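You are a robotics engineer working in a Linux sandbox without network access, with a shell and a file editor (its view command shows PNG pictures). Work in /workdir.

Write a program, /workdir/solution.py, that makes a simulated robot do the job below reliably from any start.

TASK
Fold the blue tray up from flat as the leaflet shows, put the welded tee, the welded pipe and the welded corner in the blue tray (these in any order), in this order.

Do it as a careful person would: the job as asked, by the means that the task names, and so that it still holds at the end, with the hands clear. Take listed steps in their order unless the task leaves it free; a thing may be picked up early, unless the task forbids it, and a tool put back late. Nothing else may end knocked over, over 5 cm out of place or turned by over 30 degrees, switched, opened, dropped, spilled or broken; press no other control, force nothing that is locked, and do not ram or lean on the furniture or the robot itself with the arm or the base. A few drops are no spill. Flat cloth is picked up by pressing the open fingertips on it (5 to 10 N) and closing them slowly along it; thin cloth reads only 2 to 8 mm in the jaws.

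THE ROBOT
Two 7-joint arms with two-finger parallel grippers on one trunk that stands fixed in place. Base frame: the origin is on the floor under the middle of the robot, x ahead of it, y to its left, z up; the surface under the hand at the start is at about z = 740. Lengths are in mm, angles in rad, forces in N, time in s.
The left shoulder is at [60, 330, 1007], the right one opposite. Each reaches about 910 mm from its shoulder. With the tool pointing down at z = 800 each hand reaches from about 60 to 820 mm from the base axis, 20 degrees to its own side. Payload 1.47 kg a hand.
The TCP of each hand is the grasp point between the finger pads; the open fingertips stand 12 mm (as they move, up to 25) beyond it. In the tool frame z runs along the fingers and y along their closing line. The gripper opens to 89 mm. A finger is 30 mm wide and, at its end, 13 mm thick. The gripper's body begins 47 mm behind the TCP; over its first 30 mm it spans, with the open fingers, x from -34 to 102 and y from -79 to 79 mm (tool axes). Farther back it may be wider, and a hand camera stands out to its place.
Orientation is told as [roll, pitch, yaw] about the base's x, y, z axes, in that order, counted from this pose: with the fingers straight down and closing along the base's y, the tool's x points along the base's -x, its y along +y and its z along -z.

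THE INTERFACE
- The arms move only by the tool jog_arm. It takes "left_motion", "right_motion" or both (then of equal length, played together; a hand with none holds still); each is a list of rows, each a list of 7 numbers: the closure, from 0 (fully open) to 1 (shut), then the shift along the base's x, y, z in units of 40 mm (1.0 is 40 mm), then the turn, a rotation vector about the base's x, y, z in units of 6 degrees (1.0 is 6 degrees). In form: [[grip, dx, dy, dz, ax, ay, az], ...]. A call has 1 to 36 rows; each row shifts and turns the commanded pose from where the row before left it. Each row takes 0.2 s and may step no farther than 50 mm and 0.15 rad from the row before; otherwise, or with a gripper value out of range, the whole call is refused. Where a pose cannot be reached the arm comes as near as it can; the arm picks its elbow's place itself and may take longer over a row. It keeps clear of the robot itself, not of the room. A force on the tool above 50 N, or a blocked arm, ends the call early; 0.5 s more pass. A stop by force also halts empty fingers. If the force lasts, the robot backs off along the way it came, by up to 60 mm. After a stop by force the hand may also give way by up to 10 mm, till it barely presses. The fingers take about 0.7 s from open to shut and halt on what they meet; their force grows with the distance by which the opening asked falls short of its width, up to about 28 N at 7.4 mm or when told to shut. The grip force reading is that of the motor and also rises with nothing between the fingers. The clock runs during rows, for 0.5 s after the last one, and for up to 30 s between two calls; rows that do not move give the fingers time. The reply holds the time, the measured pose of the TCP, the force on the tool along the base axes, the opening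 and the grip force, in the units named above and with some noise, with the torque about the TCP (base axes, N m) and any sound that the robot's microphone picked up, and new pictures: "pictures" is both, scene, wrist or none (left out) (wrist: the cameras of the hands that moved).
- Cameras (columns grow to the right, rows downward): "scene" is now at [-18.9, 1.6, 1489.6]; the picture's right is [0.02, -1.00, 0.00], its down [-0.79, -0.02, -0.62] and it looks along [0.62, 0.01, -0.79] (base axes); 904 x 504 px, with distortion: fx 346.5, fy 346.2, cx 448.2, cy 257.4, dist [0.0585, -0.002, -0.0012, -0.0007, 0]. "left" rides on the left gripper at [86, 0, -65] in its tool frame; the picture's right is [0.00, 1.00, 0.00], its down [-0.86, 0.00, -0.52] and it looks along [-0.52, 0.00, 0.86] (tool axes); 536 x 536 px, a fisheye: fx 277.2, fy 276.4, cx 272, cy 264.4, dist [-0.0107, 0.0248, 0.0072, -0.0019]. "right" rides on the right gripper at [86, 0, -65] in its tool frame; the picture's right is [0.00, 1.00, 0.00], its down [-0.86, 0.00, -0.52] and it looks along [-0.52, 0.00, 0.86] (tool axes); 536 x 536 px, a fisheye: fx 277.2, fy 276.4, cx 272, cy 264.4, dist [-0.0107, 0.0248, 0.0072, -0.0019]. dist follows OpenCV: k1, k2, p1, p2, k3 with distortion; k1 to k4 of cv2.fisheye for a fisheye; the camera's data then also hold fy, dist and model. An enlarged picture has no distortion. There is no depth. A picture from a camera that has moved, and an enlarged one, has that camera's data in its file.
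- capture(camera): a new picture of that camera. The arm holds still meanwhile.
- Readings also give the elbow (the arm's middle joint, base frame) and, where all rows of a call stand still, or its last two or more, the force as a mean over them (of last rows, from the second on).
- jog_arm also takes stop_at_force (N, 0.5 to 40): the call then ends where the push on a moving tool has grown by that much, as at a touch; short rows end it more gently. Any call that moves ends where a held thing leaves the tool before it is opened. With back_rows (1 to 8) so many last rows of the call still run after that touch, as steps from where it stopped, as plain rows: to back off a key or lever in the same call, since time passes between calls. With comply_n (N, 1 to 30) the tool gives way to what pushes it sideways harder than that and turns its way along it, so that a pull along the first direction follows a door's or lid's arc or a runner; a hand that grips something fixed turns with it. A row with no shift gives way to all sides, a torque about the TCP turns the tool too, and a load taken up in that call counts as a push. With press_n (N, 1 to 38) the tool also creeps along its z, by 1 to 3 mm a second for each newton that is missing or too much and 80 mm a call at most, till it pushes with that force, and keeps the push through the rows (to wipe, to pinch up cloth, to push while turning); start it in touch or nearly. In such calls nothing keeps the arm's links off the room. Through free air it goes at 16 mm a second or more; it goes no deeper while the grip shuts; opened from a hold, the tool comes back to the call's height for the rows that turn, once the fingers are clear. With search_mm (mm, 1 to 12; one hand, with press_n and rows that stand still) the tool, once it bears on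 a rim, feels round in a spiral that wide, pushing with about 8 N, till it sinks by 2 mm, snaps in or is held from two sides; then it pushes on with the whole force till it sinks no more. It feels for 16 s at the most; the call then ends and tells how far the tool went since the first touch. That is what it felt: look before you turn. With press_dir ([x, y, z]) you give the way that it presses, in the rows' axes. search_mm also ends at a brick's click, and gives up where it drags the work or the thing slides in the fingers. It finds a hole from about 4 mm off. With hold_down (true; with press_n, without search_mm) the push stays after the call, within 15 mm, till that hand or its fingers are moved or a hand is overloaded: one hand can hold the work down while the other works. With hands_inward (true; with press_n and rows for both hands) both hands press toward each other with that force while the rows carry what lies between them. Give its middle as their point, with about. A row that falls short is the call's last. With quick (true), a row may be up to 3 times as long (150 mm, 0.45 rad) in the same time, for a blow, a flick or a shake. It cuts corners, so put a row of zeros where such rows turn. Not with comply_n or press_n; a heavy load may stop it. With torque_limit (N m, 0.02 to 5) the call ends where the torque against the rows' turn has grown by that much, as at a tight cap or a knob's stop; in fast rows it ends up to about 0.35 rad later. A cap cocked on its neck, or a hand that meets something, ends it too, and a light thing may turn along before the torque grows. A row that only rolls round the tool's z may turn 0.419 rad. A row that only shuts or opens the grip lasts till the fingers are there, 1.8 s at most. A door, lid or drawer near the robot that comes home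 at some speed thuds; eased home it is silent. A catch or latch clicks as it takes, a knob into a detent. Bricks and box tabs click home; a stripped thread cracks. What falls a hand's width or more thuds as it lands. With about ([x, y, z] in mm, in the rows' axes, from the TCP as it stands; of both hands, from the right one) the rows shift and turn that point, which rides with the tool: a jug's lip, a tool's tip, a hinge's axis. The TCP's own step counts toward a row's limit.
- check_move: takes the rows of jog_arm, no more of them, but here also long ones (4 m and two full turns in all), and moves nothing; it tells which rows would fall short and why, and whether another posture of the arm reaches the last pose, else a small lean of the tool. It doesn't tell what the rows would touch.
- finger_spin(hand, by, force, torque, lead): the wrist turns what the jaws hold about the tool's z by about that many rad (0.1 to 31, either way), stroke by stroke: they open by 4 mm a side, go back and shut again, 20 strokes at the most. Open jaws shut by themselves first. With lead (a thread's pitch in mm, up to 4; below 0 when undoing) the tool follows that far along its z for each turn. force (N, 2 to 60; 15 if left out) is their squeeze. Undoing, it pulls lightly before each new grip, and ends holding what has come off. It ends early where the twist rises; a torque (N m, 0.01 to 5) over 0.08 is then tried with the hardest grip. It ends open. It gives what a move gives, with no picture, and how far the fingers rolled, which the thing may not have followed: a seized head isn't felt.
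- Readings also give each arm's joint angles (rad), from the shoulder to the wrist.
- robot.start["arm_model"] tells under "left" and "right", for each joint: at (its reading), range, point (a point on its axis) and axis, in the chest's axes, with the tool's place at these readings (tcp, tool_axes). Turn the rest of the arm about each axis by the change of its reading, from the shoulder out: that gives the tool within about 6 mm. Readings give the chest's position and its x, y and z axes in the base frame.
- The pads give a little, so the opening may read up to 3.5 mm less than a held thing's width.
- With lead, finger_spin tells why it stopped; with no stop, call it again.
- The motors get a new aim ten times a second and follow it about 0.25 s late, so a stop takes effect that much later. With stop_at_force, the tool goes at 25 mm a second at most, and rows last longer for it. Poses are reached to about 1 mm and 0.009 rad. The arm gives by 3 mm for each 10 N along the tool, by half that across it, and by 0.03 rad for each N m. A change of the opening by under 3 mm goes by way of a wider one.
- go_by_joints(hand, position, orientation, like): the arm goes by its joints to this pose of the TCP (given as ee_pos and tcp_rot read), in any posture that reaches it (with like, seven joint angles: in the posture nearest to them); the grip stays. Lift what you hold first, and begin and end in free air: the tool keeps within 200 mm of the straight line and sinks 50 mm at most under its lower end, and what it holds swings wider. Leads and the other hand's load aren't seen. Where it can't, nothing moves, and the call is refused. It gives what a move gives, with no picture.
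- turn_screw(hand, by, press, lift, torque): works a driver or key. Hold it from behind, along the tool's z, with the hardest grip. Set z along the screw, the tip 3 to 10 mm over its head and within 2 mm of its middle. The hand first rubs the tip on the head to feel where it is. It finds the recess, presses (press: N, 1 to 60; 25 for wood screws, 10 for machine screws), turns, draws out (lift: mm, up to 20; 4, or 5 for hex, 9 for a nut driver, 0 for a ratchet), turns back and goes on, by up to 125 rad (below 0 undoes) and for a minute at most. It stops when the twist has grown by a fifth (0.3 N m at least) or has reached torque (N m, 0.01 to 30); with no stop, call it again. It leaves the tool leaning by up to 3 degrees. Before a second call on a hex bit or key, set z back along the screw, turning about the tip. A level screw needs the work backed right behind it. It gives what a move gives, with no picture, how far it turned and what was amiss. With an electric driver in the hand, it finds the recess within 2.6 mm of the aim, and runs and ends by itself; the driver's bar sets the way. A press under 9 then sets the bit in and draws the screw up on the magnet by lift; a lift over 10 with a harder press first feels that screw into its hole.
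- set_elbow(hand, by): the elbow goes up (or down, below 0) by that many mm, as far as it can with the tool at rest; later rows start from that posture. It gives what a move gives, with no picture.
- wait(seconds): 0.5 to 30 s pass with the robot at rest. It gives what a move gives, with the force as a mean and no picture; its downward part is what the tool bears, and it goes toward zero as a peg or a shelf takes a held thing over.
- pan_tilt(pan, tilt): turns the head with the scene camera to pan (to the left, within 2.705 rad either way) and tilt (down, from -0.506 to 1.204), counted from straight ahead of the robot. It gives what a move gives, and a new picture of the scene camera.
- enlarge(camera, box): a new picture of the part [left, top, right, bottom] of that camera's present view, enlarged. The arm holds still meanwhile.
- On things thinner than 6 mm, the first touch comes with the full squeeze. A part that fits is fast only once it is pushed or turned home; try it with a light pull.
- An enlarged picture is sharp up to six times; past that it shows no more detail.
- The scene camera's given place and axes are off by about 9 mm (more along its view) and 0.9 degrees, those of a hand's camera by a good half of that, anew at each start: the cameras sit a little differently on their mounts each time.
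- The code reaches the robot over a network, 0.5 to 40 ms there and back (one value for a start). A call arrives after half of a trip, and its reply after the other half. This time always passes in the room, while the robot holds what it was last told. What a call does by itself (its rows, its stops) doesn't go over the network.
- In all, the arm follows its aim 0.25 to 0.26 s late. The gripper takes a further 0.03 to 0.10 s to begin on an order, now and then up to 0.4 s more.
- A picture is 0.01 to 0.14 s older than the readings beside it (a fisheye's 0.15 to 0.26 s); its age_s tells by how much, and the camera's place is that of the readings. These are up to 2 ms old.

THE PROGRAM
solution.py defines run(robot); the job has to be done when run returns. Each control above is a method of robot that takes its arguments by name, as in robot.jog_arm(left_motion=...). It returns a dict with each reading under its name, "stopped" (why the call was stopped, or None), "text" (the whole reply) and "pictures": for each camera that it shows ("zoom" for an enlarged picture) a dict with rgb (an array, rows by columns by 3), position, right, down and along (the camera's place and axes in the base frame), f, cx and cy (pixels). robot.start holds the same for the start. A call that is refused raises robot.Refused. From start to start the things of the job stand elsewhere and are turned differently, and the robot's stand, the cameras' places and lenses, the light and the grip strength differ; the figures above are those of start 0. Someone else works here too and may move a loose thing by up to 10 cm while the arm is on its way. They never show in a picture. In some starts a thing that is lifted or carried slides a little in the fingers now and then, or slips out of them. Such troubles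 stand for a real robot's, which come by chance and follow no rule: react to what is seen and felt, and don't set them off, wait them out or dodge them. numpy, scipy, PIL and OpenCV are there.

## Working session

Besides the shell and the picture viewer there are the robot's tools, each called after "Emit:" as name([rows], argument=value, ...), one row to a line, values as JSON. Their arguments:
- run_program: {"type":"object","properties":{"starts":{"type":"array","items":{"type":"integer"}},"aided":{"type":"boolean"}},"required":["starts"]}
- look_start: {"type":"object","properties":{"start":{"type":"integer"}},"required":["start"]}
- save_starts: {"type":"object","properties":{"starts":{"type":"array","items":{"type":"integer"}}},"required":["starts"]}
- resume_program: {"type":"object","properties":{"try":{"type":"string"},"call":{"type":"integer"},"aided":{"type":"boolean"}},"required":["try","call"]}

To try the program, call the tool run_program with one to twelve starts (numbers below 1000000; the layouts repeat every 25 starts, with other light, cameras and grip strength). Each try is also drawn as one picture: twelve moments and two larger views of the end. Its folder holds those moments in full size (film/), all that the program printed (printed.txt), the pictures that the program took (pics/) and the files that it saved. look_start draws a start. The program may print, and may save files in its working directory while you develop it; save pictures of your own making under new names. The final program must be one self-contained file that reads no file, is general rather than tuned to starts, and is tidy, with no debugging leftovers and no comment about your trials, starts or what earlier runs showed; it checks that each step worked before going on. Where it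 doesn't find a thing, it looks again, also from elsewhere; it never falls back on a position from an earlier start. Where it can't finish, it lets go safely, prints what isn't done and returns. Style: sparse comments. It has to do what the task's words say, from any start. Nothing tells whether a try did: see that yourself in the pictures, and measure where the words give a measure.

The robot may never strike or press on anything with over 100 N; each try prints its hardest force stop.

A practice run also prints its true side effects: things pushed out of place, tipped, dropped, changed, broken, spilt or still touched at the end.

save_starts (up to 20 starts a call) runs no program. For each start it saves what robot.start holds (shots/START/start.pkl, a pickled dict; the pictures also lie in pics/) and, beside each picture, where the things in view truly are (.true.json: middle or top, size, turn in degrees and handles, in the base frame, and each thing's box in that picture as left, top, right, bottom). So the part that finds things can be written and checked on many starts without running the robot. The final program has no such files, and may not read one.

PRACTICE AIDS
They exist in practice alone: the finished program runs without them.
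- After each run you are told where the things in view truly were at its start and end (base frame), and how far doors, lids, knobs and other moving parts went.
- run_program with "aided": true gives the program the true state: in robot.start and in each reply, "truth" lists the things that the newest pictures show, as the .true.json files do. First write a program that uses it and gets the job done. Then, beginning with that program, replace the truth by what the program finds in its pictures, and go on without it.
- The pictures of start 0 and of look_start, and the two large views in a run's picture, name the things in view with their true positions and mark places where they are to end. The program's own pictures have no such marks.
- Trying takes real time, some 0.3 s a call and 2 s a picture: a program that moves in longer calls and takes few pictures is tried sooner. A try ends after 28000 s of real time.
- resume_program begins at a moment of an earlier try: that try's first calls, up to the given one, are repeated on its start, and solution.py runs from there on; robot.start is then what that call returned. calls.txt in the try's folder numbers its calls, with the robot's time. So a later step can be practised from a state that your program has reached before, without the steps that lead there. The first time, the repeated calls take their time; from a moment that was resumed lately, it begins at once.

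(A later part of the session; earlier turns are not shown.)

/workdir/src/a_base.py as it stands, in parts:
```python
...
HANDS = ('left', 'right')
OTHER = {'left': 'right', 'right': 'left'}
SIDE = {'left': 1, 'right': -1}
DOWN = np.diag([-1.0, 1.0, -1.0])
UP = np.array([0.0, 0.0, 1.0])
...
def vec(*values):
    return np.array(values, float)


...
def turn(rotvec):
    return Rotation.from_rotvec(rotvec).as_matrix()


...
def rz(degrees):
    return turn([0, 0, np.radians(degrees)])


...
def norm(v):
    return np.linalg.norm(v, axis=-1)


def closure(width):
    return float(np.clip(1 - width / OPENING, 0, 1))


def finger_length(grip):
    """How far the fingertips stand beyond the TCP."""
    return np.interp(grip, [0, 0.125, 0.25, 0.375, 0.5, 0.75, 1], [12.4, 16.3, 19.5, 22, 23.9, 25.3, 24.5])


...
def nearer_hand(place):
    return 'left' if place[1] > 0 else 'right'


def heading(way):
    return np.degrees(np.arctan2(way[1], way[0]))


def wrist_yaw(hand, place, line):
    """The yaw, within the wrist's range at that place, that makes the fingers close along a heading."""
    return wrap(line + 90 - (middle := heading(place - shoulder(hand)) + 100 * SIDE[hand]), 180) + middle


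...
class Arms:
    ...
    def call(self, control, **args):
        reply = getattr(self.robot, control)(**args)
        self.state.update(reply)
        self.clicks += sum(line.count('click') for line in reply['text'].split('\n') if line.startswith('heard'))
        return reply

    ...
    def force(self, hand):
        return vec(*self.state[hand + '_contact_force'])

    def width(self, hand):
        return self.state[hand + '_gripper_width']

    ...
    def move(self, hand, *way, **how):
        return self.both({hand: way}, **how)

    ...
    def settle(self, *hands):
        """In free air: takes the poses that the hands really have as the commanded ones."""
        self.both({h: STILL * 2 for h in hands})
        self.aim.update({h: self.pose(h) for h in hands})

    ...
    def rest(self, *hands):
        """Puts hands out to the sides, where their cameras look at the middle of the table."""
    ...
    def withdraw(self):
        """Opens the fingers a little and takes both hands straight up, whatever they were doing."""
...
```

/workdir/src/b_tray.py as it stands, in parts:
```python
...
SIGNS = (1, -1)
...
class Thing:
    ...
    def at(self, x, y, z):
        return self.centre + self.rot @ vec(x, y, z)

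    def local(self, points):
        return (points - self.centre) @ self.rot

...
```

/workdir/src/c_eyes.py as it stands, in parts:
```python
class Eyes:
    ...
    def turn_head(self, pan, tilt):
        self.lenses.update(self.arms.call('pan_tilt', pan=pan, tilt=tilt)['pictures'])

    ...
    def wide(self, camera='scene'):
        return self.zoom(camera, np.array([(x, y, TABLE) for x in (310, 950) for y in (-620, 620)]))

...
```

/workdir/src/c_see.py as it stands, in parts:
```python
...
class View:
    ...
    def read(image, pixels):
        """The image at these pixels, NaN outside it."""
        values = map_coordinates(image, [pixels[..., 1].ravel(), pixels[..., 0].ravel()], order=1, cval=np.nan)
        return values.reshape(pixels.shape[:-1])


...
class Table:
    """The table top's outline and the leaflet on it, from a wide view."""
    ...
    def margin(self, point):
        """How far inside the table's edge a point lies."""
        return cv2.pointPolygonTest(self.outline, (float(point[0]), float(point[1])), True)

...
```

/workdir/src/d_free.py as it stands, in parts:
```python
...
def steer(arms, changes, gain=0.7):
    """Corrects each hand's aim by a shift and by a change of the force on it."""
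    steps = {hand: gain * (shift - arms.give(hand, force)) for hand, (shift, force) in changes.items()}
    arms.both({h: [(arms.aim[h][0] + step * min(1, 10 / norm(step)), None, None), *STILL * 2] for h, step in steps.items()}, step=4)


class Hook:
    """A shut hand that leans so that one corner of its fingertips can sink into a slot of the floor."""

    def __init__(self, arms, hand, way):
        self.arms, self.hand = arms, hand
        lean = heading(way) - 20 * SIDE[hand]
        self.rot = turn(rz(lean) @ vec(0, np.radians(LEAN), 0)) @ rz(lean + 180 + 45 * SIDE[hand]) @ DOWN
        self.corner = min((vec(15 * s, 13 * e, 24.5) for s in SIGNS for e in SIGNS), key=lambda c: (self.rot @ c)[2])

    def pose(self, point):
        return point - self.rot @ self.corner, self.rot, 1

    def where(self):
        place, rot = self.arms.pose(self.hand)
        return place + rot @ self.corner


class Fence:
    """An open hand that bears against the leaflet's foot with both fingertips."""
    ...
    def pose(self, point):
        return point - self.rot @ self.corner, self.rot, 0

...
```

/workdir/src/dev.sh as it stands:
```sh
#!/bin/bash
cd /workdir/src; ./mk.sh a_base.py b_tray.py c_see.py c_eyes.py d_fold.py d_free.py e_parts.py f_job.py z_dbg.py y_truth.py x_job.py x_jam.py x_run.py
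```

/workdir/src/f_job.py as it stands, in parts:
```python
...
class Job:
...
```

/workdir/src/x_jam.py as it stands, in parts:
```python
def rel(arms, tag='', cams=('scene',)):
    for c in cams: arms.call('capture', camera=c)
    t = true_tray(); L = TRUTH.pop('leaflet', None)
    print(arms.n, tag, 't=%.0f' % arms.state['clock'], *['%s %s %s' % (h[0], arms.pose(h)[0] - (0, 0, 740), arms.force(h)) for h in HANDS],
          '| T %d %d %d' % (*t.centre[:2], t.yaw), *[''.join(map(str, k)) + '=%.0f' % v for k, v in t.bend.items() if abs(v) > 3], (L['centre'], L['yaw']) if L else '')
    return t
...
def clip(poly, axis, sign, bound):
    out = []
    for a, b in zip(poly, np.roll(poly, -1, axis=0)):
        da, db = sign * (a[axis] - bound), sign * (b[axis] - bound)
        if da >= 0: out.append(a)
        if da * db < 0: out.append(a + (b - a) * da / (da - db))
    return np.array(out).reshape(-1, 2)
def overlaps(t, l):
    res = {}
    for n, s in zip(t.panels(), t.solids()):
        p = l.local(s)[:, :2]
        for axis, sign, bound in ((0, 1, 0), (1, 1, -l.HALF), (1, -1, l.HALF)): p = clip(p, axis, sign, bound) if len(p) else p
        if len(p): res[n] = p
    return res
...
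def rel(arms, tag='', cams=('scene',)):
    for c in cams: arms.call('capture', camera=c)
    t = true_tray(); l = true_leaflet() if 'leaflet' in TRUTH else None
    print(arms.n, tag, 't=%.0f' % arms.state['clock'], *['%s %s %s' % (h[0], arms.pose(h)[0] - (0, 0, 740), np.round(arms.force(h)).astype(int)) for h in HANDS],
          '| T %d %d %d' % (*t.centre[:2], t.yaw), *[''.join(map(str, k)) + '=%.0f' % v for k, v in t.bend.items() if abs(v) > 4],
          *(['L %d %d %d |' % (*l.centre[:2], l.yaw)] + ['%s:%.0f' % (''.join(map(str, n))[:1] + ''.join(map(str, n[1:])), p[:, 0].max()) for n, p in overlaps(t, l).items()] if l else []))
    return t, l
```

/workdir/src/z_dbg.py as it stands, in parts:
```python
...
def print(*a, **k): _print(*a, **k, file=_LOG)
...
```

Emit:
run_program(starts=[0,4,8,9], aided=true)

```text
start 0: the program ran to its end; ended at 22 s after 10 calls; force stops 0; side effects: none; picture: runs/079_start0/film.png
truly, at the start (base frame, mm): blue tray middle [618.0, -36.0, 743.0], turned 74.0 degrees; welded tee middle [564.0, 298.0, 758.0], turned 31.0 degrees; blue tray inside top [614.0, -35.0, 744.0], turned 74.0 degrees; welded pipe middle [548.0, -401.0, 760.0], turned -156.0 degrees; welded corner middle [609.0, -439.0, 758.0], turned -97.0 degrees; blue tray right back ear middle [562.0, 120.0, 742.0], turned to 0.4 degrees (shut 90.0, open 0.0); blue tray back wall middle [524.0, -9.0, 742.0], turned to 0.0 degrees (shut 90.0, open 0.0); blue tray right outer wall middle [656.0, 99.0, 742.0], turned to 0.2 degrees (shut 90.0, open 0.0); blue tray right wall top middle [666.0, 133.0, 742.0], turned to 0.0 degrees (shut 90.0, open 0.0); blue tray left back ear middle [488.0, -139.0, 743.0], turned to -0.0 degrees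 (shut 90.0, open 0.0); blue tray right inner wall middle [675.0, 166.0, 742.0], turned to 0.0 degrees (shut 90.0, open 0.0); blue tray left inner wall middle [561.0, -237.0, 744.0], turned to -0.0 degrees (shut 90.0, open 0.0); blue tray left outer wall middle [580.0, -171.0, 744.0], turned to -0.3 degrees (shut 90.0, open 0.0); blue tray right front ear middle [748.0, 68.0, 743.0], turned to 1.5 degrees (shut 90.0, open 0.0); blue tray left wall top middle [571.0, -204.0, 744.0], turned to -0.0 degrees (shut 90.0, open 0.0); blue tray front wall middle [713.0, -62.0, 743.0], turned to 0.3 degrees (shut 90.0, open 0.0)
truly, at the end (base frame, mm): blue tray middle [618.0, -36.0, 743.0], turned 74.0 degrees; welded tee middle [564.0, 298.0, 758.0], turned 31.0 degrees; blue tray inside top [614.0, -35.0, 744.0], turned 74.0 degrees; welded pipe middle [548.0, -401.0, 760.0], turned -156.0 degrees; welded corner middle [609.0, -439.0, 758.0], turned -97.0 degrees; blue tray front wall middle [713.0, -62.0, 743.0], turned to 0.3 degrees (shut 90.0, open 0.0); blue tray left front ear middle [675.0, -192.0, 744.0], turned to -0.0 degrees (shut 90.0, open 0.0); blue tray left outer wall middle [580.0, -171.0, 744.0], turned to -0.3 degrees (shut 90.0, open 0.0); leaflet middle [849.0, -95.0, 873.0], turned -89.0 degrees; blue tray right front ear middle [748.0, 68.0, 743.0], turned to 1.5 degrees (shut 90.0, open 0.0); blue tray left wall top middle [571.0, -204.0, 744.0], turned to -0.0 degrees (shut 90.0, open 0.0); blue tray back wall middle [524.0, -9.0, 742.0], turned to 0.0 degrees (shut 90.0, open 0.0); blue tray right outer wall middle [656.0, 99.0, 742.0], turned to 0.2 degrees (shut 90.0, open 0.0); blue tray left inner wall middle [561.0, -237.0, 744.0], turned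 to -0.0 degrees (shut 90.0, open 0.0); blue tray left back ear middle [488.0, -139.0, 743.0], turned to -0.0 degrees (shut 90.0, open 0.0); blue tray right wall top middle [666.0, 133.0, 742.0], turned to 0.0 degrees (shut 90.0, open 0.0)
truly, parts that move: blue tray right back ear turns from 90 (shut) to 0 (open) degrees: 0.4 at the start, 0.4 to 0.4 on the way, 0.4 at the end; blue tray back wall turns from 90 (shut) to 0 (open) degrees: 0 at the start, 0 to 0 on the way, 0 at the end; blue tray right outer wall turns from 90 (shut) to 0 (open) degrees: 0.2 at the start, 0.2 to 0.2 on the way, 0.2 at the end; blue tray right wall top turns from 90 (shut) to 0 (open) degrees: 0 at the start, 0 to 0 on the way, 0 at the end; blue tray left back ear turns from 90 (shut) to 0 (open) degrees: -0 at the start, -0 to -0 on the way, -0 at the end; blue tray right inner wall turns from 90 (shut) to 0 (open) degrees: 0 at the start, 0 to 0 on the way, 0 at the end; blue tray left inner wall turns from 90 (shut) to 0 (open) degrees: -0 at the start, -0 to -0 on the way, -0 at the end; blue tray left outer wall turns from 90 (shut) to 0 (open) degrees: -0.3 at the start, -0.3 to -0.3 on the way, -0.3 at the end

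start 4: the program ran to its end; ended at 23 s after 10 calls; force stops 0; side effects: none; picture: runs/079_start4/film.png
truly, at the start (base frame, mm): blue tray middle [575.0, 10.0, 743.0], turned 139.0 degrees; welded tee middle [548.0, 291.0, 758.0], turned 26.0 degrees; blue tray inside top [573.0, 7.0, 745.0], turned 139.0 degrees; welded pipe middle [502.0, -254.0, 760.0], turned 11.0 degrees; welded corner middle [681.0, -272.0, 758.0], turned -160.0 degrees; blue tray right inner wall middle [417.0, 147.0, 743.0], turned to 0.2 degrees (shut 90.0, open 0.0); blue tray right wall top middle [443.0, 125.0, 743.0], turned to 0.0 degrees (shut 90.0, open 0.0); blue tray right outer wall middle [470.0, 102.0, 743.0], turned to -0.1 degrees (shut 90.0, open 0.0); blue tray right front ear middle [537.0, 172.0, 745.0], turned to -0.1 degrees (shut 90.0, open 0.0); blue tray right back ear middle [410.0, 26.0, 742.0], turned to 0.0 degrees (shut 90.0, open 0.0); blue tray back wall middle [511.0, -64.0, 742.0], turned to 1.4 degrees (shut 90.0, open 0.0); blue tray front wall middle [640.0, 84.0, 745.0], turned to -0.2 degrees (shut 90.0, open 0.0); blue tray left back ear middle [614.0, -151.0, 742.0], turned to 0.5 degrees (shut 90.0, open 0.0); blue tray left outer wall middle [681.0, -82.0, 744.0], turned to 1.1 degrees (shut 90.0, open 0.0); blue tray left wall top middle [707.0, -105.0, 744.0], turned to 0.2 degrees (shut 90.0, open 0.0); blue tray left inner wall middle [733.0, -127.0, 745.0], turned to 0.1 degrees (shut 90.0, open 0.0)
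truly, at the end (base frame, mm): blue tray middle [575.0, -4.0, 743.0], turned 143.0 degrees; welded tee middle [548.0, 291.0, 758.0], turned 26.0 degrees; blue tray inside top [572.0, -7.0, 745.0], turned 143.0 degrees; welded pipe middle [502.0, -254.0, 760.0], turned 11.0 degrees; welded corner middle [681.0, -272.0, 758.0], turned -160.0 degrees; blue tray left front ear middle [740.0, -7.0, 746.0], turned to 1.3 degrees (shut 90.0, open 0.0); blue tray front wall middle [633.0, 75.0, 746.0], turned to -0.3 degrees (shut 90.0, open 0.0); blue tray left outer wall middle [687.0, -88.0, 744.0], turned to 1.3 degrees (shut 90.0, open 0.0); blue tray left wall top middle [714.0, -109.0, 744.0], turned to 0.1 degrees (shut 90.0, open 0.0); blue tray left inner wall middle [742.0, -129.0, 745.0], turned to -0.0 degrees (shut 90.0, open 0.0); leaflet middle [868.0, -2.0, 874.0], turned -81.0 degrees; blue tray right back ear middle [409.0, -1.0, 742.0], turned to 0.0 degrees (shut 90.0, open 0.0); blue tray right outer wall middle [462.0, 80.0, 744.0], turned to -0.1 degrees (shut 90.0, open 0.0); blue tray back wall middle [516.0, -83.0, 742.0], turned to 1.4 degrees (shut 90.0, open 0.0); blue tray right wall top middle [435.0, 101.0, 744.0], turned to -0.2 degrees (shut 90.0, open 0.0); blue tray left back ear middle [625.0, -162.0, 742.0], turned to 0.7 degrees (shut 90.0, open 0.0)
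truly, parts that move: blue tray right inner wall turns from 90 (shut) to 0 (open) degrees: 0.2 at the start, 0 to 0.2 on the way, 0 at the end; blue tray right wall top turns from 90 (shut) to 0 (open) degrees: 0 at the start, -0.3 to 0 on the way, -0.2 at the end; blue tray right outer wall turns from 90 (shut) to 0 (open) degrees: -0.1 at the start, -0.1 to 0.2 on the way, -0.1 at the end; blue tray right front ear turns from 90 (shut) to 0 (open) degrees: -0.1 at the start, -0.1 to -0.1 on the way, -0.1 at the end; blue tray right back ear turns from 90 (shut) to 0 (open) degrees: 0 at the start, 0 to 0.1 on the way, 0 at the end; blue tray back wall turns from 90 (shut) to 0 (open) degrees: 1.4 at the start, 1.3 to 1.4 on the way, 1.4 at the end; blue tray front wall turns from 90 (shut) to 0 (open) degrees: -0.2 at the start, -0.3 to 0 on the way, -0.3 at the end; blue tray left back ear turns from 90 (shut) to 0 (open) degrees: 0.5 at the start, 0.5 to 0.7 on the way, 0.7 at the end

start 8: the program ran to its end; ended at 26 s after 10 calls; force stops 0; side effects: none; picture: runs/079_start8/film.png
truly, at the start (base frame, mm): blue tray middle [591.0, 93.0, 747.0], turned 152.0 degrees; welded tee middle [625.0, 297.0, 758.0], turned -92.0 degrees; blue tray inside top [589.0, 89.0, 748.0], turned 152.0 degrees; welded pipe middle [433.0, -477.0, 760.0], turned 106.0 degrees; welded corner middle [765.0, -255.0, 758.0], turned 69.0 degrees; blue tray right wall top middle [436.0, 174.0, 753.0], turned to -0.1 degrees (shut 90.0, open 0.0); blue tray right inner wall middle [406.0, 190.0, 754.0], turned to -0.0 degrees (shut 90.0, open 0.0); blue tray right outer wall middle [467.0, 157.0, 752.0], turned to -0.5 degrees (shut 90.0, open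 0.0); blue tray right back ear middle [426.0, 69.0, 751.0], turned to 0.1 degrees (shut 90.0, open 0.0); blue tray right front ear middle [516.0, 241.0, 752.0], turned to -0.2 degrees (shut 90.0, open 0.0); blue tray back wall middle [545.0, 6.0, 746.0], turned to 0.5 degrees (shut 90.0, open 0.0); blue tray front wall middle [636.0, 180.0, 747.0], turned to -1.7 degrees (shut 90.0, open 0.0); blue tray left back ear middle [665.0, -56.0, 742.0], turned to 2.0 degrees (shut 90.0, open 0.0)
truly, at the end (base frame, mm): blue tray middle [564.0, 89.0, 746.0], turned 152.0 degrees; welded tee middle [625.0, 297.0, 758.0], turned -92.0 degrees; blue tray inside top [562.0, 86.0, 747.0], turned 152.0 degrees; welded pipe middle [433.0, -477.0, 760.0], turned 106.0 degrees; welded corner middle [765.0, -255.0, 758.0], turned 69.0 degrees; blue tray left outer wall middle [687.0, 23.0, 743.0], turned to 2.6 degrees (shut 90.0, open 0.0); blue tray left front ear middle [728.0, 111.0, 743.0], turned to 1.9 degrees (shut 90.0, open 0.0); blue tray left wall top middle [718.0, 7.0, 743.0], turned to 0.3 degrees (shut 90.0, open 0.0); blue tray front wall middle [610.0, 176.0, 746.0], turned to -1.6 degrees (shut 90.0, open 0.0); blue tray left inner wall middle [748.0, -10.0, 744.0], turned to -0.0 degrees (shut 90.0, open 0.0); blue tray left back ear middle [637.0, -60.0, 742.0], turned to 1.6 degrees (shut 90.0, open 0.0); leaflet middle [829.0, 3.0, 873.0], turned -86.0 degrees; blue tray back wall middle [517.0, 3.0, 745.0], turned to 0.5 degrees (shut 90.0, open 0.0); blue tray right back ear middle [399.0, 67.0, 749.0], turned to 0.1 degrees (shut 90.0, open 0.0); blue tray right outer wall middle [440.0, 155.0, 750.0], turned to -0.6 degrees (shut 90.0, open 0.0); blue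 tray right wall top middle [409.0, 172.0, 750.0], turned to -0.2 degrees (shut 90.0, open 0.0)
truly, parts that move: blue tray right wall top turns from 90 (shut) to 0 (open) degrees: -0.1 at the start, -0.2 to -0.1 on the way, -0.2 at the end; blue tray right inner wall turns from 90 (shut) to 0 (open) degrees: -0 at the start, -0 to -0 on the way, -0 at the end; blue tray right outer wall turns from 90 (shut) to 0 (open) degrees: -0.5 at the start, -0.8 to -0.4 on the way, -0.6 at the end; blue tray right back ear turns from 90 (shut) to 0 (open) degrees: 0.1 at the start, 0.1 to 0.1 on the way, 0.1 at the end; blue tray right front ear turns from 90 (shut) to 0 (open) degrees: -0.2 at the start, -0.2 to -0.2 on the way, -0.2 at the end; blue tray back wall turns from 90 (shut) to 0 (open) degrees: 0.5 at the start, 0.5 to 0.6 on the way, 0.5 at the end; blue tray front wall turns from 90 (shut) to 0 (open) degrees: -1.7 at the start, -1.8 to -1.4 on the way, -1.6 at the end; blue tray left back ear turns from 90 (shut) to 0 (open) degrees: 2 at the start, 1.6 to 2.3 on the way, 1.6 at the end

start 9: the program ran to its end; ended at 71 s after 49 calls; force stops 0; side effects: none; picture: runs/079_start9/film.png
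truly, at the start (base frame, mm): blue tray middle [564.0, 167.0, 742.0], turned -134.0 degrees; welded tee middle [512.0, 396.0, 758.0], turned -21.0 degrees; blue tray inside top [566.0, 165.0, 744.0], turned -134.0 degrees; welded pipe middle [649.0, -130.0, 760.0], turned -80.0 degrees; welded corner middle [604.0, -58.0, 758.0], turned -148.0 degrees; blue tray left front ear middle [588.0, 332.0, 742.0], turned to -0.0 degrees (shut 90.0, open 0.0); blue tray right inner wall middle [418.0, 17.0, 742.0], turned to -0.0 degrees (shut 90.0, open 0.0); blue tray front wall middle [493.0, 236.0, 742.0], turned to 0.8 degrees (shut 90.0, open 0.0); blue tray right back ear middle [539.0, 3.0, 745.0], turned to -0.0 degrees (shut 90.0, open 0.0); blue tray right wall top middle [442.0, 42.0, 742.0], turned to -0.0 degrees (shut 90.0, open 0.0); blue tray right outer wall middle [466.0, 67.0, 742.0], turned to 0.1 degrees (shut 90.0, open 0.0); blue tray left outer wall middle [661.0, 268.0, 744.0], turned to 2.7 degrees (shut 90.0, open 0.0); blue tray left wall top middle [685.0, 293.0, 745.0], turned to -0.6 degrees (shut 90.0, open 0.0); blue tray left inner wall middle [709.0, 318.0, 746.0], turned to -1.3 degrees (shut 90.0, open 0.0); blue tray right front ear middle [400.0, 138.0, 742.0], turned to 0.4 degrees (shut 90.0, open 0.0); blue tray back wall middle [634.0, 99.0, 745.0], turned to 2.2 degrees (shut 90.0, open 0.0)
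truly, at the end (base frame, mm): blue tray middle [567.0, 172.0, 742.0], turned -133.0 degrees; welded tee middle [512.0, 396.0, 758.0], turned -21.0 degrees; blue tray inside top [570.0, 170.0, 744.0], turned -133.0 degrees; welded pipe middle [649.0, -130.0, 760.0], turned -80.0 degrees; welded corner middle [604.0, -58.0, 758.0], turned -148.0 degrees; blue tray left front ear middle [590.0, 337.0, 742.0], turned to 0.2 degrees (shut 90.0, open 0.0); blue tray front wall middle [496.0, 240.0, 742.0], turned to 0.7 degrees (shut 90.0, open 0.0); blue tray left outer wall middle [663.0, 274.0, 744.0], turned to 2.6 degrees (shut 90.0, open 0.0); blue tray left wall top middle [687.0, 299.0, 745.0], turned to 0.1 degrees (shut 90.0, open 0.0); blue tray left inner wall middle [711.0, 324.0, 746.0], turned to -1.9 degrees (shut 90.0, open 0.0); long apron middle [604.0, -751.0, 767.0], turned 0.0 degrees; blue tray right front ear middle [404.0, 141.0, 742.0], turned to 0.0 degrees (shut 90.0, open 0.0); long apron middle [604.0, -797.0, 767.0], turned 0.0 degrees
truly, parts that move: blue tray left front ear turns from 90 (shut) to 0 (open) degrees: -0 at the start, -0 to 0.2 on the way, 0.2 at the end; blue tray right inner wall turns from 90 (shut) to 0 (open) degrees: -0 at the start, -0 to -0 on the way, -0 at the end; blue tray front wall turns from 90 (shut) to 0 (open) degrees: 0.8 at the start, 0.5 to 0.8 on the way, 0.7 at the end; blue tray right back ear turns from 90 (shut) to 0 (open) degrees: -0 at the start, -0 to -0 on the way, -0 at the end; blue tray right wall top turns from 90 (shut) to 0 (open) degrees: -0 at the start, -0 to -0 on the way, -0 at the end; blue tray right outer wall turns from 90 (shut) to 0 (open) degrees: 0.1 at the start, 0 to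 0.5 on the way, 0 at the end; blue tray left outer wall turns from 90 (shut) to 0 (open) degrees: 2.7 at the start, 2.6 to 3 on the way, 2.6 at the end; blue tray left wall top turns from 90 (shut) to 0 (open) degrees: -0.6 at the start, -0.7 to 0.4 on the way, 0.1 at the end
49 end t=71 l [440.  459.7 260. ] [0 0 1] r [ 440.1 -460.2  259.8] [ 0  0 -1] | T 567 172 -43 L 749 104 5 | e11:23 s1:0 i1:42
```

```bash
cd /workdir/runs; for s in 0 4 8 9; do echo "== $s"; cut -c1-190 079_start$s/log.txt | head -50; done
```

```text
== 0
8  t=15 l [439.9 459.9 260.2] [ 0 -1  0] r [ 440.2 -460.1  260.1] [-1 -1  0] | T 618 -36 -16
slot (-35.5, -101.5, 0) [-194.8  -20.5    0. ] yj 148.48892351621572 yf 14.45412907175833 fence right margin 183.85025213042235
   !! hand gap 0 at 10
  File "solution.py", line 191, in move
    return self.both({hand: way}, **how)
           ~~~~~~~~~^^^^^^^^^^^^^^^^^^^^
  File "solution.py", line 1432, in _both2
    if worst<3: raise RuntimeError('hands would meet')
                ^^^^^^^^^^^^^^^^^^^^^^^^^^^^^^^^^^^^^^
RuntimeError: hands would meet

== 4
7  t=11 l [439.8 460.1 260.3] [0 0 0] r [ 440.1 -460.2  259.9] [-1  0  0] | T 575 3 51
slot (-35.5, 101.5, 0) [-267.9   98.3    0. ] yj -22.094085423697774 yf 63.324130328772526 fence left margin 165.77880859375
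  > 10 right hand out of reach, approached as far as the arm can: row 13 (row 13: the arm would meet the other arm; short by 38.0 mm and 0.052 rad)
    return self.both({hand: way}, **how)
           ~~~~~~~~~^^^^^^^^^^^^^^^^^^^^
  File "solution.py", line 1433, in _both2
    return _both(s,ways,step,swing,**kw)
  File "solution.py", line 184, in both
    raise Trouble(stopped)
<run_path>.Trouble: out of reach

== 8
7  t=13 l [440.  460.1 260.5] [0 0 0] r [ 440.5 -460.3  259.9] [0 0 0] | T 576 91 62
slot (-35.5, 101.5, 0) [-252.   114.1    0. ] yj 67.04687367609502 yf 79.13578465343943 fence left margin 112.68341336993387
  > 10 right hand out of reach, approached as far as the arm can: row 13 (row 13: the arm would meet the other arm; short by 16.0 mm and 0.017 rad)
    return self.both({hand: way}, **how)
           ~~~~~~~~~^^^^^^^^^^^^^^^^^^^^
  File "solution.py", line 1433, in _both2
    return _both(s,ways,step,swing,**kw)
  File "solution.py", line 184, in both
    raise Trouble(stopped)
<run_path>.Trouble: out of reach

== 9
8  t=15 l [440.  460.1 259.7] [0 0 0] r [ 440.2 -460.1  259.8] [0 0 0] | T 564 167 -44
slot (-35.5, -101.5, 0) [-275.4   63.6    0. ] yj 160.42062284146505 yf 98.60503999690414 fence left margin 100.55226485395113
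13 hover t=29 l [689.3 174.2  29.2] [0 0 0] r [475.7 120.6  46.4] [0 0 0] | T 564 167 -44 L 752 102 6 | e11:19 i1:41
15 fence t=30 l [735.5 199.   29.2] [-1 -1  2] r [475.7 120.6  46.5] [0 0 0] | T 569 174 -45 L 752 102 6 | e11:25 o1:2 s1:5 i1:48
18 slide t=34 l [735.2 199.   28.7] [-1  0  0] r [487.5 137.2  30.8] [1 2 4] | T 569 174 -45 L 752 102 6 | e11:25 o1:2 s1:5 i1:48
      hook in blank [-0.6 10.   0.6]
20 slide t=35 l [735.2 199.   28.9] [-1  0  0] r [487.1 136.3  30.3] [1 3 6] | T 569 174 -45 L 752 102 6 | e11:25 o1:2 s1:5 i1:48
      hook in blank [-0.4  9.1  0.1]
22 slide t=36 l [735.  199.   29.1] [0 0 0] r [486.9 135.8  30. ] [2 2 6] | T 569 173 -45 L 752 102 6 | e11:25 o1:1 s1:5 i1:48
      hook in blank [-0.8  9.3 -0.2]
24 slide t=37 l [734.9 198.8  29.5] [ 0  0 -1] r [486.7 135.7  29.7] [ 0  1 10] | T 569 173 -45 L 752 102 6 | e11:25 o1:1 s1:5 i1:48
      hook in blank [-0.9  9.1 -0.5]
26 slide t=38 l [734.8 198.8  29.4] [0 0 1] r [485.9 134.6  29.9] [2 3 7] | T 569 173 -45 L 752 102 6 | e11:25 o1:1 s1:5 i1:48
      hook in blank [-0.7  7.8 -0.3]
28 8 t=40 l [736.8 199.1  32.4] [-7  1  8] r [483.  133.4  29.7] [ 3  1 14] | T 569 173 -45 L 752 102 6 | e11:25 o1:1 s1:5 i1:48
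      hook in blank [-1.8  5.1 -0.6]
30 14 t=42 l [737.4 199.5  33.4] [-6 -2  2] r [476.9 133.5  29.5] [ 5 -2 19] | T 569 173 -45 L 754 104 5 | e11:21 i1:43
      hook in blank [-6.1  1.1 -0.8]
32 20 t=43 l [738.1 199.5  33.9] [-13   0   4] r [470.2 135.   29.6] [12 -1 13] | T 569 173 -45 L 754 104 5 | e11:21 i1:43
      hook in blank [-11.8  -2.5  -0.8]
34 26 t=45 l [738.5 199.5  34.2] [-21  -1  10] r [461.1 137.3  29.9] [11 -3 22] | T 569 173 -45 L 754 103 5 | e11:21 i1:43
      hook in blank [-19.8  -7.2  -0.5]
36 32 t=46 l [739.9 200.1  34.2] [-18  -2   6] r [449.9 140.8  29.1] [ 8 -3 21] | T 570 174 -45 L 755 103 5 | e11:21 i1:43
      hook in blank [-30.3 -14.2  -1.3]
49 end t=71 l [440.  459.7 260. ] [0 0 1] r [ 440.1 -460.2  259.8] [ 0  0 -1] | T 567 172 -43 L 749 104 5 | e11:23 s1:0 i1:42
```

```bash
cd /workdir/src; python3 - <<'EOF'
s = open('d_free.py').read()
a = s.index('class Hook:'); b = s.index('    def pose(self, point):')
s = s[:a] + '''class Hook:
    """A half open hand that leans so that the edges of its fingertips can sink into the floor's slots at one end."""

    def __init__(self, arms, hand, place, out):
        self.arms, self.hand, self.grip = arms, hand, closure(GAP)
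        self.rot = turn(np.cross(UP, out) * np.radians(LEAN)) @ rz(wrist_yaw(hand, place, heading(out) + 90)) @ DOWN
        self.corner = vec(15 * np.sign(self.rot[:, 0] @ out), 0, finger_length(self.grip))

''' + s[b:].replace("self.rot, 1\n", "self.rot, self.grip\n")
open('d_free.py', 'w').write(s)
EOF
cat > x_run.py <<'EOF'
LEAN, GAP = 25, 56
def MAIN(robot):
    job = Job(robot); arms = job.arms
    arms.rest(*HANDS); job.eyes.turn_head(0, 0.9)
    table = Table(job.eyes.wide()); l = table.leaflet; t, lt = rel(arms); l = lt or l
    ov = overlaps(t, l); yj = np.vstack(list(ov.values()))[:, 1].mean()
    slot = min([(0, 101.5 * e, 0) for e in SIGNS], key=lambda s: l.local(t.at(*s))[0]); S = t.at(*slot); back, side = l.rot[:, 0], l.rot[:, 1]
    out = t.rot[:, 1] * np.sign(slot[1])
    yf = np.clip(l.local(S)[1] + np.clip(yj - l.local(S)[1], -80, 80), -155, 155); J = l.at(0, yf, 0)
    hh = nearer_hand(out); fh = OTHER[hh]
    print('slot', slot, l.local(S), 'yj', yj, 'yf', yf, 'fence', fh, 'margin', table.margin(S))
    fence, hook = Fence(arms, fh, l), Hook(arms, hh, S, out)
    arms.move(fh, (vec(560, 300 * SIDE[fh], 950), rz(100 * SIDE[fh]) @ DOWN, 0), fence.pose(l.at(-30, yf, 170)), fence.pose(l.at(-30, yf, 26)))
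    arms.settle(fh)
    arms.move(hh, hook.pose(S + UP * 110 + out * 120), hook.pose(S + UP * 15)); arms.settle(hh)
    t, lt = rel(arms, 'hover'); l = lt or l
    arms.move(fh, fence.pose(l.at(6, yf, 24)), step=10)
    t, lt = rel(arms, 'fence'); S = t.at(*slot); out = t.rot[:, 1] * np.sign(slot[1])
    start = S - out * 6
    arms.move(hh, hook.pose(start + UP * 8), hook.pose(start + UP * 2), step=5)
    for i in range(12):
        goal = start + out * 2.5 * max(0, i - 2)
        steer(arms, {hh: ((goal - hook.where()) * (1, 1, 0), UP * (10 - arms.force(hh)[2]))})
        t, _ = rel(arms, 'slide'); print('      hook in blank', t.local(hook.where()) - slot)
        if i > 4 and -arms.force(hh) @ out > 9: break
    keep = fence.where()
    for i in range(22):
        F = min(32, 8 + 6 * i)
        fh_f, hh_f = arms.force(fh), arms.force(hh)
        shift = keep - fence.where()
        way = (fence.where() - hook.where()) * (1, 1, 0); way /= norm(way)
        steer(arms, {fh: (shift, -way * (F + fh_f @ way)), hh: (way * (shift @ way), way * (F + 3 - hh_f @ way) + UP * (15 - hh_f[2]))})
        if i > 7: arms.call('wait', seconds=10)
        t, _ = rel(arms, F); print('      hook in blank', t.local(hook.where()) - slot, arms.width(hh))
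        if norm((t.local(hook.where()) - slot)[:2]) > 25: break
    arms.withdraw(); arms.rest(*HANDS); rel(arms, 'end')
EOF
./dev.sh
```

```text
(no output)
```

Emit:
run_program(starts=[0,4,8,9], aided=true)

```text
start 0: the program ran to its end; ended at 21 s after 10 calls; force stops 0; side effects: none; picture: runs/080_start0/film.png
truly, at the start (base frame, mm): blue tray middle [618.0, -36.0, 743.0], turned 74.0 degrees; welded tee middle [564.0, 298.0, 758.0], turned 31.0 degrees; blue tray inside top [614.0, -35.0, 744.0], turned 74.0 degrees; welded pipe middle [548.0, -401.0, 760.0], turned -156.0 degrees; welded corner middle [609.0, -439.0, 758.0], turned -97.0 degrees; blue tray right back ear middle [562.0, 120.0, 742.0], turned to 0.4 degrees (shut 90.0, open 0.0); blue tray back wall middle [524.0, -9.0, 742.0], turned to 0.0 degrees (shut 90.0, open 0.0); blue tray right outer wall middle [656.0, 99.0, 742.0], turned to 0.2 degrees (shut 90.0, open 0.0); blue tray right wall top middle [666.0, 133.0, 742.0], turned to 0.0 degrees (shut 90.0, open 0.0); blue tray left back ear middle [488.0, -139.0, 743.0], turned to -0.0 degrees (shut 90.0, open 0.0); blue tray right inner wall middle [675.0, 166.0, 742.0], turned to 0.0 degrees (shut 90.0, open 0.0); blue tray left inner wall middle [561.0, -237.0, 744.0], turned to -0.0 degrees (shut 90.0, open 0.0); blue tray left outer wall middle [580.0, -171.0, 744.0], turned to -0.3 degrees (shut 90.0, open 0.0); blue tray right front ear middle [748.0, 68.0, 743.0], turned to 1.5 degrees (shut 90.0, open 0.0); blue tray left wall top middle [571.0, -204.0, 744.0], turned to -0.0 degrees (shut 90.0, open 0.0); blue tray front wall middle [713.0, -62.0, 743.0], turned to 0.3 degrees (shut 90.0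, open 0.0)
truly, at the end (base frame, mm): blue tray middle [618.0, -36.0, 743.0], turned 74.0 degrees; welded tee middle [564.0, 298.0, 758.0], turned 31.0 degrees; blue tray inside top [614.0, -35.0, 744.0], turned 74.0 degrees; welded pipe middle [548.0, -401.0, 760.0], turned -156.0 degrees; welded corner middle [609.0, -439.0, 758.0], turned -97.0 degrees; blue tray front wall middle [713.0, -62.0, 743.0], turned to 0.3 degrees (shut 90.0, open 0.0); blue tray right front ear middle [748.0, 68.0, 743.0], turned to 1.5 degrees (shut 90.0, open 0.0); blue tray left front ear middle [675.0, -192.0, 744.0], turned to -0.0 degrees (shut 90.0, open 0.0); leaflet middle [849.0, -95.0, 873.0], turned -89.0 degrees; blue tray right outer wall middle [656.0, 99.0, 742.0], turned to 0.2 degrees (shut 90.0, open 0.0); blue tray left outer wall middle [580.0, -171.0, 744.0], turned to -0.3 degrees (shut 90.0, open 0.0); blue tray back wall middle [524.0, -9.0, 742.0], turned to 0.0 degrees (shut 90.0, open 0.0); blue tray right wall top middle [666.0, 133.0, 742.0], turned to 0.0 degrees (shut 90.0, open 0.0); blue tray left wall top middle [571.0, -204.0, 744.0], turned to -0.0 degrees (shut 90.0, open 0.0); blue tray right inner wall middle [675.0, 166.0, 742.0], turned to 0.0 degrees (shut 90.0, open 0.0); blue tray right back ear middle [562.0, 120.0, 742.0], turned to 0.4 degrees (shut 90.0, open 0.0)
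truly, parts that move: blue tray right back ear turns from 90 (shut) to 0 (open) degrees: 0.4 at the start, 0.4 to 0.4 on the way, 0.4 at the end; blue tray back wall turns from 90 (shut) to 0 (open) degrees: 0 at the start, 0 to 0 on the way, 0 at the end; blue tray right outer wall turns from 90 (shut) to 0 (open) degrees: 0.2 at the start, 0.2 to 0.2 on the way, 0.2 at the end; blue tray right wall top turns from 90 (shut) to 0 (open) degrees: 0 at the start, 0 to 0 on the way, 0 at the end; blue tray left back ear turns from 90 (shut) to 0 (open) degrees: -0 at the start, -0 to -0 on the way, -0 at the end; blue tray right inner wall turns from 90 (shut) to 0 (open) degrees: 0 at the start, 0 to 0 on the way, 0 at the end; blue tray left inner wall turns from 90 (shut) to 0 (open) degrees: -0 at the start, -0 to -0 on the way, -0 at the end; blue tray left outer wall turns from 90 (shut) to 0 (open) degrees: -0.3 at the start, -0.3 to -0.3 on the way, -0.3 at the end

start 4: the program ran to its end; ended at 51 s after 42 calls; force stops 1, the hardest at 50 N; side effects: tray is still touched; picture: runs/080_start4/film.png
truly, at the start (base frame, mm): blue tray middle [575.0, 10.0, 743.0], turned 139.0 degrees; welded tee middle [548.0, 291.0, 758.0], turned 26.0 degrees; blue tray inside top [573.0, 7.0, 745.0], turned 139.0 degrees; welded pipe middle [502.0, -254.0, 760.0], turned 11.0 degrees; welded corner middle [681.0, -272.0, 758.0], turned -160.0 degrees; blue tray right inner wall middle [417.0, 147.0, 743.0], turned to 0.2 degrees (shut 90.0, open 0.0); blue tray right wall top middle [443.0, 125.0, 743.0], turned to 0.0 degrees (shut 90.0, open 0.0); blue tray right outer wall middle [470.0, 102.0, 743.0], turned to -0.1 degrees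 (shut 90.0, open 0.0); blue tray right front ear middle [537.0, 172.0, 745.0], turned to -0.1 degrees (shut 90.0, open 0.0); blue tray right back ear middle [410.0, 26.0, 742.0], turned to 0.0 degrees (shut 90.0, open 0.0); blue tray back wall middle [511.0, -64.0, 742.0], turned to 1.4 degrees (shut 90.0, open 0.0); blue tray front wall middle [640.0, 84.0, 745.0], turned to -0.2 degrees (shut 90.0, open 0.0); blue tray left back ear middle [614.0, -151.0, 742.0], turned to 0.5 degrees (shut 90.0, open 0.0); blue tray left outer wall middle [681.0, -82.0, 744.0], turned to 1.1 degrees (shut 90.0, open 0.0); blue tray left wall top middle [707.0, -105.0, 744.0], turned to 0.2 degrees (shut 90.0, open 0.0); blue tray left inner wall middle [733.0, -127.0, 745.0], turned to 0.1 degrees (shut 90.0, open 0.0)
truly, at the end (base frame, mm): blue tray middle [568.0, 4.0, 742.0], turned 143.0 degrees; welded tee middle [548.0, 291.0, 758.0], turned 26.0 degrees; blue tray inside top [565.0, 1.0, 744.0], turned 143.0 degrees; welded pipe middle [502.0, -254.0, 760.0], turned 11.0 degrees; welded corner middle [681.0, -272.0, 758.0], turned -160.0 degrees; blue tray left front ear middle [734.0, -1.0, 743.0], turned to 0.2 degrees (shut 90.0, open 0.0); blue tray right outer wall middle [457.0, 89.0, 742.0], turned to 0.4 degrees (shut 90.0, open 0.0); blue tray right wall top middle [429.0, 110.0, 742.0], turned to -0.2 degrees (shut 90.0, open 0.0); blue tray right back ear middle [402.0, 9.0, 742.0], turned to 0.5 degrees (shut 90.0, open 0.0); blue tray right front ear middle [519.0, 163.0, 742.0], turned to 0.1 degrees (shut 90.0, open 0.0); blue tray right inner wall middle [402.0, 131.0, 742.0], turned to -0.2 degrees (shut 90.0, open 0.0); leaflet middle [868.0, -7.0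, 873.0], turned -80.0 degrees; blue tray left outer wall middle [679.0, -81.0, 743.0], turned to 1.0 degrees (shut 90.0, open 0.0); blue tray back wall middle [508.0, -74.0, 742.0], turned to 1.0 degrees (shut 90.0, open 0.0); blue tray front wall middle [627.0, 82.0, 742.0], turned to 0.1 degrees (shut 90.0, open 0.0); blue tray left wall top middle [707.0, -102.0, 744.0], turned to -0.4 degrees (shut 90.0, open 0.0)
truly, parts that move: blue tray right inner wall turns from 90 (shut) to 0 (open) degrees: 0.2 at the start, -0.4 to 0.2 on the way, -0.2 at the end; blue tray right wall top turns from 90 (shut) to 0 (open) degrees: 0 at the start, -0.3 to 0 on the way, -0.2 at the end; blue tray right outer wall turns from 90 (shut) to 0 (open) degrees: -0.1 at the start, -0.1 to 1.6 on the way, 0.4 at the end; blue tray right front ear turns from 90 (shut) to 0 (open) degrees: -0.1 at the start, -0.3 to 1 on the way, 0.1 at the end; blue tray right back ear turns from 90 (shut) to 0 (open) degrees: 0 at the start, 0 to 0.9 on the way, 0.5 at the end; blue tray back wall turns from 90 (shut) to 0 (open) degrees: 1.4 at the start, 0.8 to 1.5 on the way, 1 at the end; blue tray front wall turns from 90 (shut) to 0 (open) degrees: -0.2 at the start, -0.7 to 1.8 on the way, 0.1 at the end; blue tray left back ear turns from 90 (shut) to 0 (open) degrees: 0.5 at the start, 0.5 to 0.7 on the way, 0.7 at the end

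start 8: the program ran to its end; ended at 19 s after 9 calls; force stops 0; side effects: none; picture: runs/080_start8/film.png
truly, at the start (base frame, mm): blue tray middle [591.0, 93.0, 747.0], turned 152.0 degrees; welded tee middle [625.0, 297.0, 758.0], turned -92.0 degrees; blue tray inside top [589.0, 89.0, 748.0], turned 152.0 degrees; welded pipe middle [433.0, -477.0, 760.0], turned 106.0 degrees; welded corner middle [765.0, -255.0, 758.0], turned 69.0 degrees; blue tray right wall top middle [436.0, 174.0, 753.0], turned to -0.1 degrees (shut 90.0, open 0.0); blue tray right inner wall middle [406.0, 190.0, 754.0], turned to -0.0 degrees (shut 90.0, open 0.0); blue tray right outer wall middle [467.0, 157.0, 752.0], turned to -0.5 degrees (shut 90.0, open 0.0); blue tray right back ear middle [426.0, 69.0, 751.0], turned to 0.1 degrees (shut 90.0, open 0.0); blue tray right front ear middle [516.0, 241.0, 752.0], turned to -0.2 degrees (shut 90.0, open 0.0); blue tray back wall middle [545.0, 6.0, 746.0], turned to 0.5 degrees (shut 90.0, open 0.0); blue tray front wall middle [636.0, 180.0, 747.0], turned to -1.7 degrees (shut 90.0, open 0.0); blue tray left back ear middle [665.0, -56.0, 742.0], turned to 2.0 degrees (shut 90.0, open 0.0)
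truly, at the end (base frame, mm): blue tray middle [568.0, 90.0, 747.0], turned 152.0 degrees; welded tee middle [625.0, 297.0, 758.0], turned -92.0 degrees; blue tray inside top [566.0, 87.0, 749.0], turned 152.0 degrees; welded pipe middle [433.0, -477.0, 760.0], turned 106.0 degrees; welded corner middle [765.0, -255.0, 758.0], turned 69.0 degrees; blue tray left outer wall middle [691.0, 24.0, 743.0], turned to 3.5 degrees (shut 90.0, open 0.0); blue tray left wall top middle [722.0, 8.0, 744.0], turned to 0.6 degrees (shut 90.0, open 0.0); blue tray left front ear middle [732.0, 112.0, 743.0], turned to 2.8 degrees (shut 90.0, open 0.0); blue tray left inner wall middle [752.0, -8.0, 744.0], turned to -0.5 degrees (shut 90.0, open 0.0); blue tray front wall middle [614.0, 177.0, 748.0], turned to -1.7 degrees (shut 90.0, open 0.0); blue tray left back ear middle [641.0, -58.0, 742.0], turned to 2.3 degrees (shut 90.0, open 0.0); blue tray back wall middle [521.0, 4.0, 746.0], turned to 0.6 degrees (shut 90.0, open 0.0); leaflet middle [832.0, 4.0, 873.0], turned -86.0 degrees; blue tray right outer wall middle [444.0, 156.0, 753.0], turned to -0.5 degrees (shut 90.0, open 0.0); blue tray right front ear middle [495.0, 239.0, 753.0], turned to -0.2 degrees (shut 90.0, open 0.0); blue tray right back ear middle [403.0, 69.0, 752.0], turned to 0.1 degrees (shut 90.0, open 0.0)
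truly, parts that move: blue tray right wall top turns from 90 (shut) to 0 (open) degrees: -0.1 at the start, -0.2 to -0.1 on the way, -0.2 at the end; blue tray right inner wall turns from 90 (shut) to 0 (open) degrees: -0 at the start, -0 to -0 on the way, -0 at the end; blue tray right outer wall turns from 90 (shut) to 0 (open) degrees: -0.5 at the start, -0.8 to -0.5 on the way, -0.5 at the end; blue tray right back ear turns from 90 (shut) to 0 (open) degrees: 0.1 at the start, 0 to 0.1 on the way, 0.1 at the end; blue tray right front ear turns from 90 (shut) to 0 (open) degrees: -0.2 at the start, -0.2 to -0.2 on the way, -0.2 at the end; blue tray back wall turns from 90 (shut) to 0 (open) degrees: 0.5 at the start, 0.5 to 0.6 on the way, 0.6 at the end; blue tray front wall turns from 90 (shut) to 0 (open) degrees: -1.7 at the start, -1.8 to -1.3 on the way, -1.7 at the end; blue tray left back ear turns from 90 (shut) to 0 (open) degrees: 2 at the start, 1.9 to 2.3 on the way, 2.3 at the end

start 9: the program ran to its end; ended at 165 s after 90 calls; force stops 0; side effects: none; picture: runs/080_start9/film.png
truly, at the start (base frame, mm): blue tray middle [564.0, 167.0, 742.0], turned -134.0 degrees; welded tee middle [512.0, 396.0, 758.0], turned -21.0 degrees; blue tray inside top [566.0, 165.0, 744.0], turned -134.0 degrees; welded pipe middle [649.0, -130.0, 760.0], turned -80.0 degrees; welded corner middle [604.0, -58.0, 758.0], turned -148.0 degrees; blue tray left front ear middle [588.0, 332.0, 742.0], turned to -0.0 degrees (shut 90.0, open 0.0); blue tray right inner wall middle [418.0, 17.0, 742.0], turned to -0.0 degrees (shut 90.0, open 0.0); blue tray front wall middle [493.0, 236.0, 742.0], turned to 0.8 degrees (shut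 90.0, open 0.0); blue tray right back ear middle [539.0, 3.0, 745.0], turned to -0.0 degrees (shut 90.0, open 0.0); blue tray right wall top middle [442.0, 42.0, 742.0], turned to -0.0 degrees (shut 90.0, open 0.0); blue tray right outer wall middle [466.0, 67.0, 742.0], turned to 0.1 degrees (shut 90.0, open 0.0); blue tray left outer wall middle [661.0, 268.0, 744.0], turned to 2.7 degrees (shut 90.0, open 0.0); blue tray left wall top middle [685.0, 293.0, 745.0], turned to -0.6 degrees (shut 90.0, open 0.0); blue tray left inner wall middle [709.0, 318.0, 746.0], turned to -1.3 degrees (shut 90.0, open 0.0); blue tray right front ear middle [400.0, 138.0, 742.0], turned to 0.4 degrees (shut 90.0, open 0.0); blue tray back wall middle [634.0, 99.0, 745.0], turned to 2.2 degrees (shut 90.0, open 0.0)
truly, at the end (base frame, mm): blue tray middle [556.0, 152.0, 743.0], turned -137.0 degrees; welded tee middle [512.0, 396.0, 758.0], turned -21.0 degrees; blue tray inside top [558.0, 149.0, 744.0], turned -137.0 degrees; welded pipe middle [649.0, -130.0, 760.0], turned -80.0 degrees; welded corner middle [604.0, -58.0, 758.0], turned -148.0 degrees; blue tray left front ear middle [587.0, 315.0, 742.0], turned to 0.3 degrees (shut 90.0, open 0.0); blue tray front wall middle [488.0, 224.0, 742.0], turned to 1.0 degrees (shut 90.0, open 0.0); blue tray left outer wall middle [658.0, 248.0, 743.0], turned to 0.9 degrees (shut 90.0, open 0.0); blue tray left wall top middle [683.0, 272.0, 744.0], turned to 0.2 degrees (shut 90.0, open 0.0); blue tray left inner wall middle [708.0, 296.0, 744.0], turned to 0.1 degrees (shut 90.0, open 0.0); long apron middle [604.0, -751.0, 767.0], turned 0.0 degrees; blue tray right front ear middle [391.0, 130.0, 742.0], turned to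 1.3 degrees (shut 90.0, open 0.0); long apron middle [604.0, -797.0, 767.0], turned 0.0 degrees
truly, parts that move: blue tray left front ear turns from 90 (shut) to 0 (open) degrees: -0 at the start, -0 to 0.3 on the way, 0.3 at the end; blue tray right inner wall turns from 90 (shut) to 0 (open) degrees: -0 at the start, -0 to -0 on the way, -0 at the end; blue tray front wall turns from 90 (shut) to 0 (open) degrees: 0.8 at the start, 0.8 to 1 on the way, 1 at the end; blue tray right back ear turns from 90 (shut) to 0 (open) degrees: -0 at the start, -0 to 1.1 on the way, 0.7 at the end; blue tray right wall top turns from 90 (shut) to 0 (open) degrees: -0 at the start, -0 to 0.3 on the way, 0.3 at the end; blue tray right outer wall turns from 90 (shut) to 0 (open) degrees: 0.1 at the start, 0 to 1.3 on the way, -0 at the end; blue tray left outer wall turns from 90 (shut) to 0 (open) degrees: 2.7 at the start, 0 to 3 on the way, 0.9 at the end; blue tray left wall top turns from 90 (shut) to 0 (open) degrees: -0.6 at the start, -0.6 to 0.4 on the way, 0.2 at the end
90 end t=165 l [439.8 459.8 260. ] [0 0 0] r [ 440.  -460.   260.1] [0 0 0] | T 556 152 -47 L 751 84 7 | e11:15 i1:43
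```

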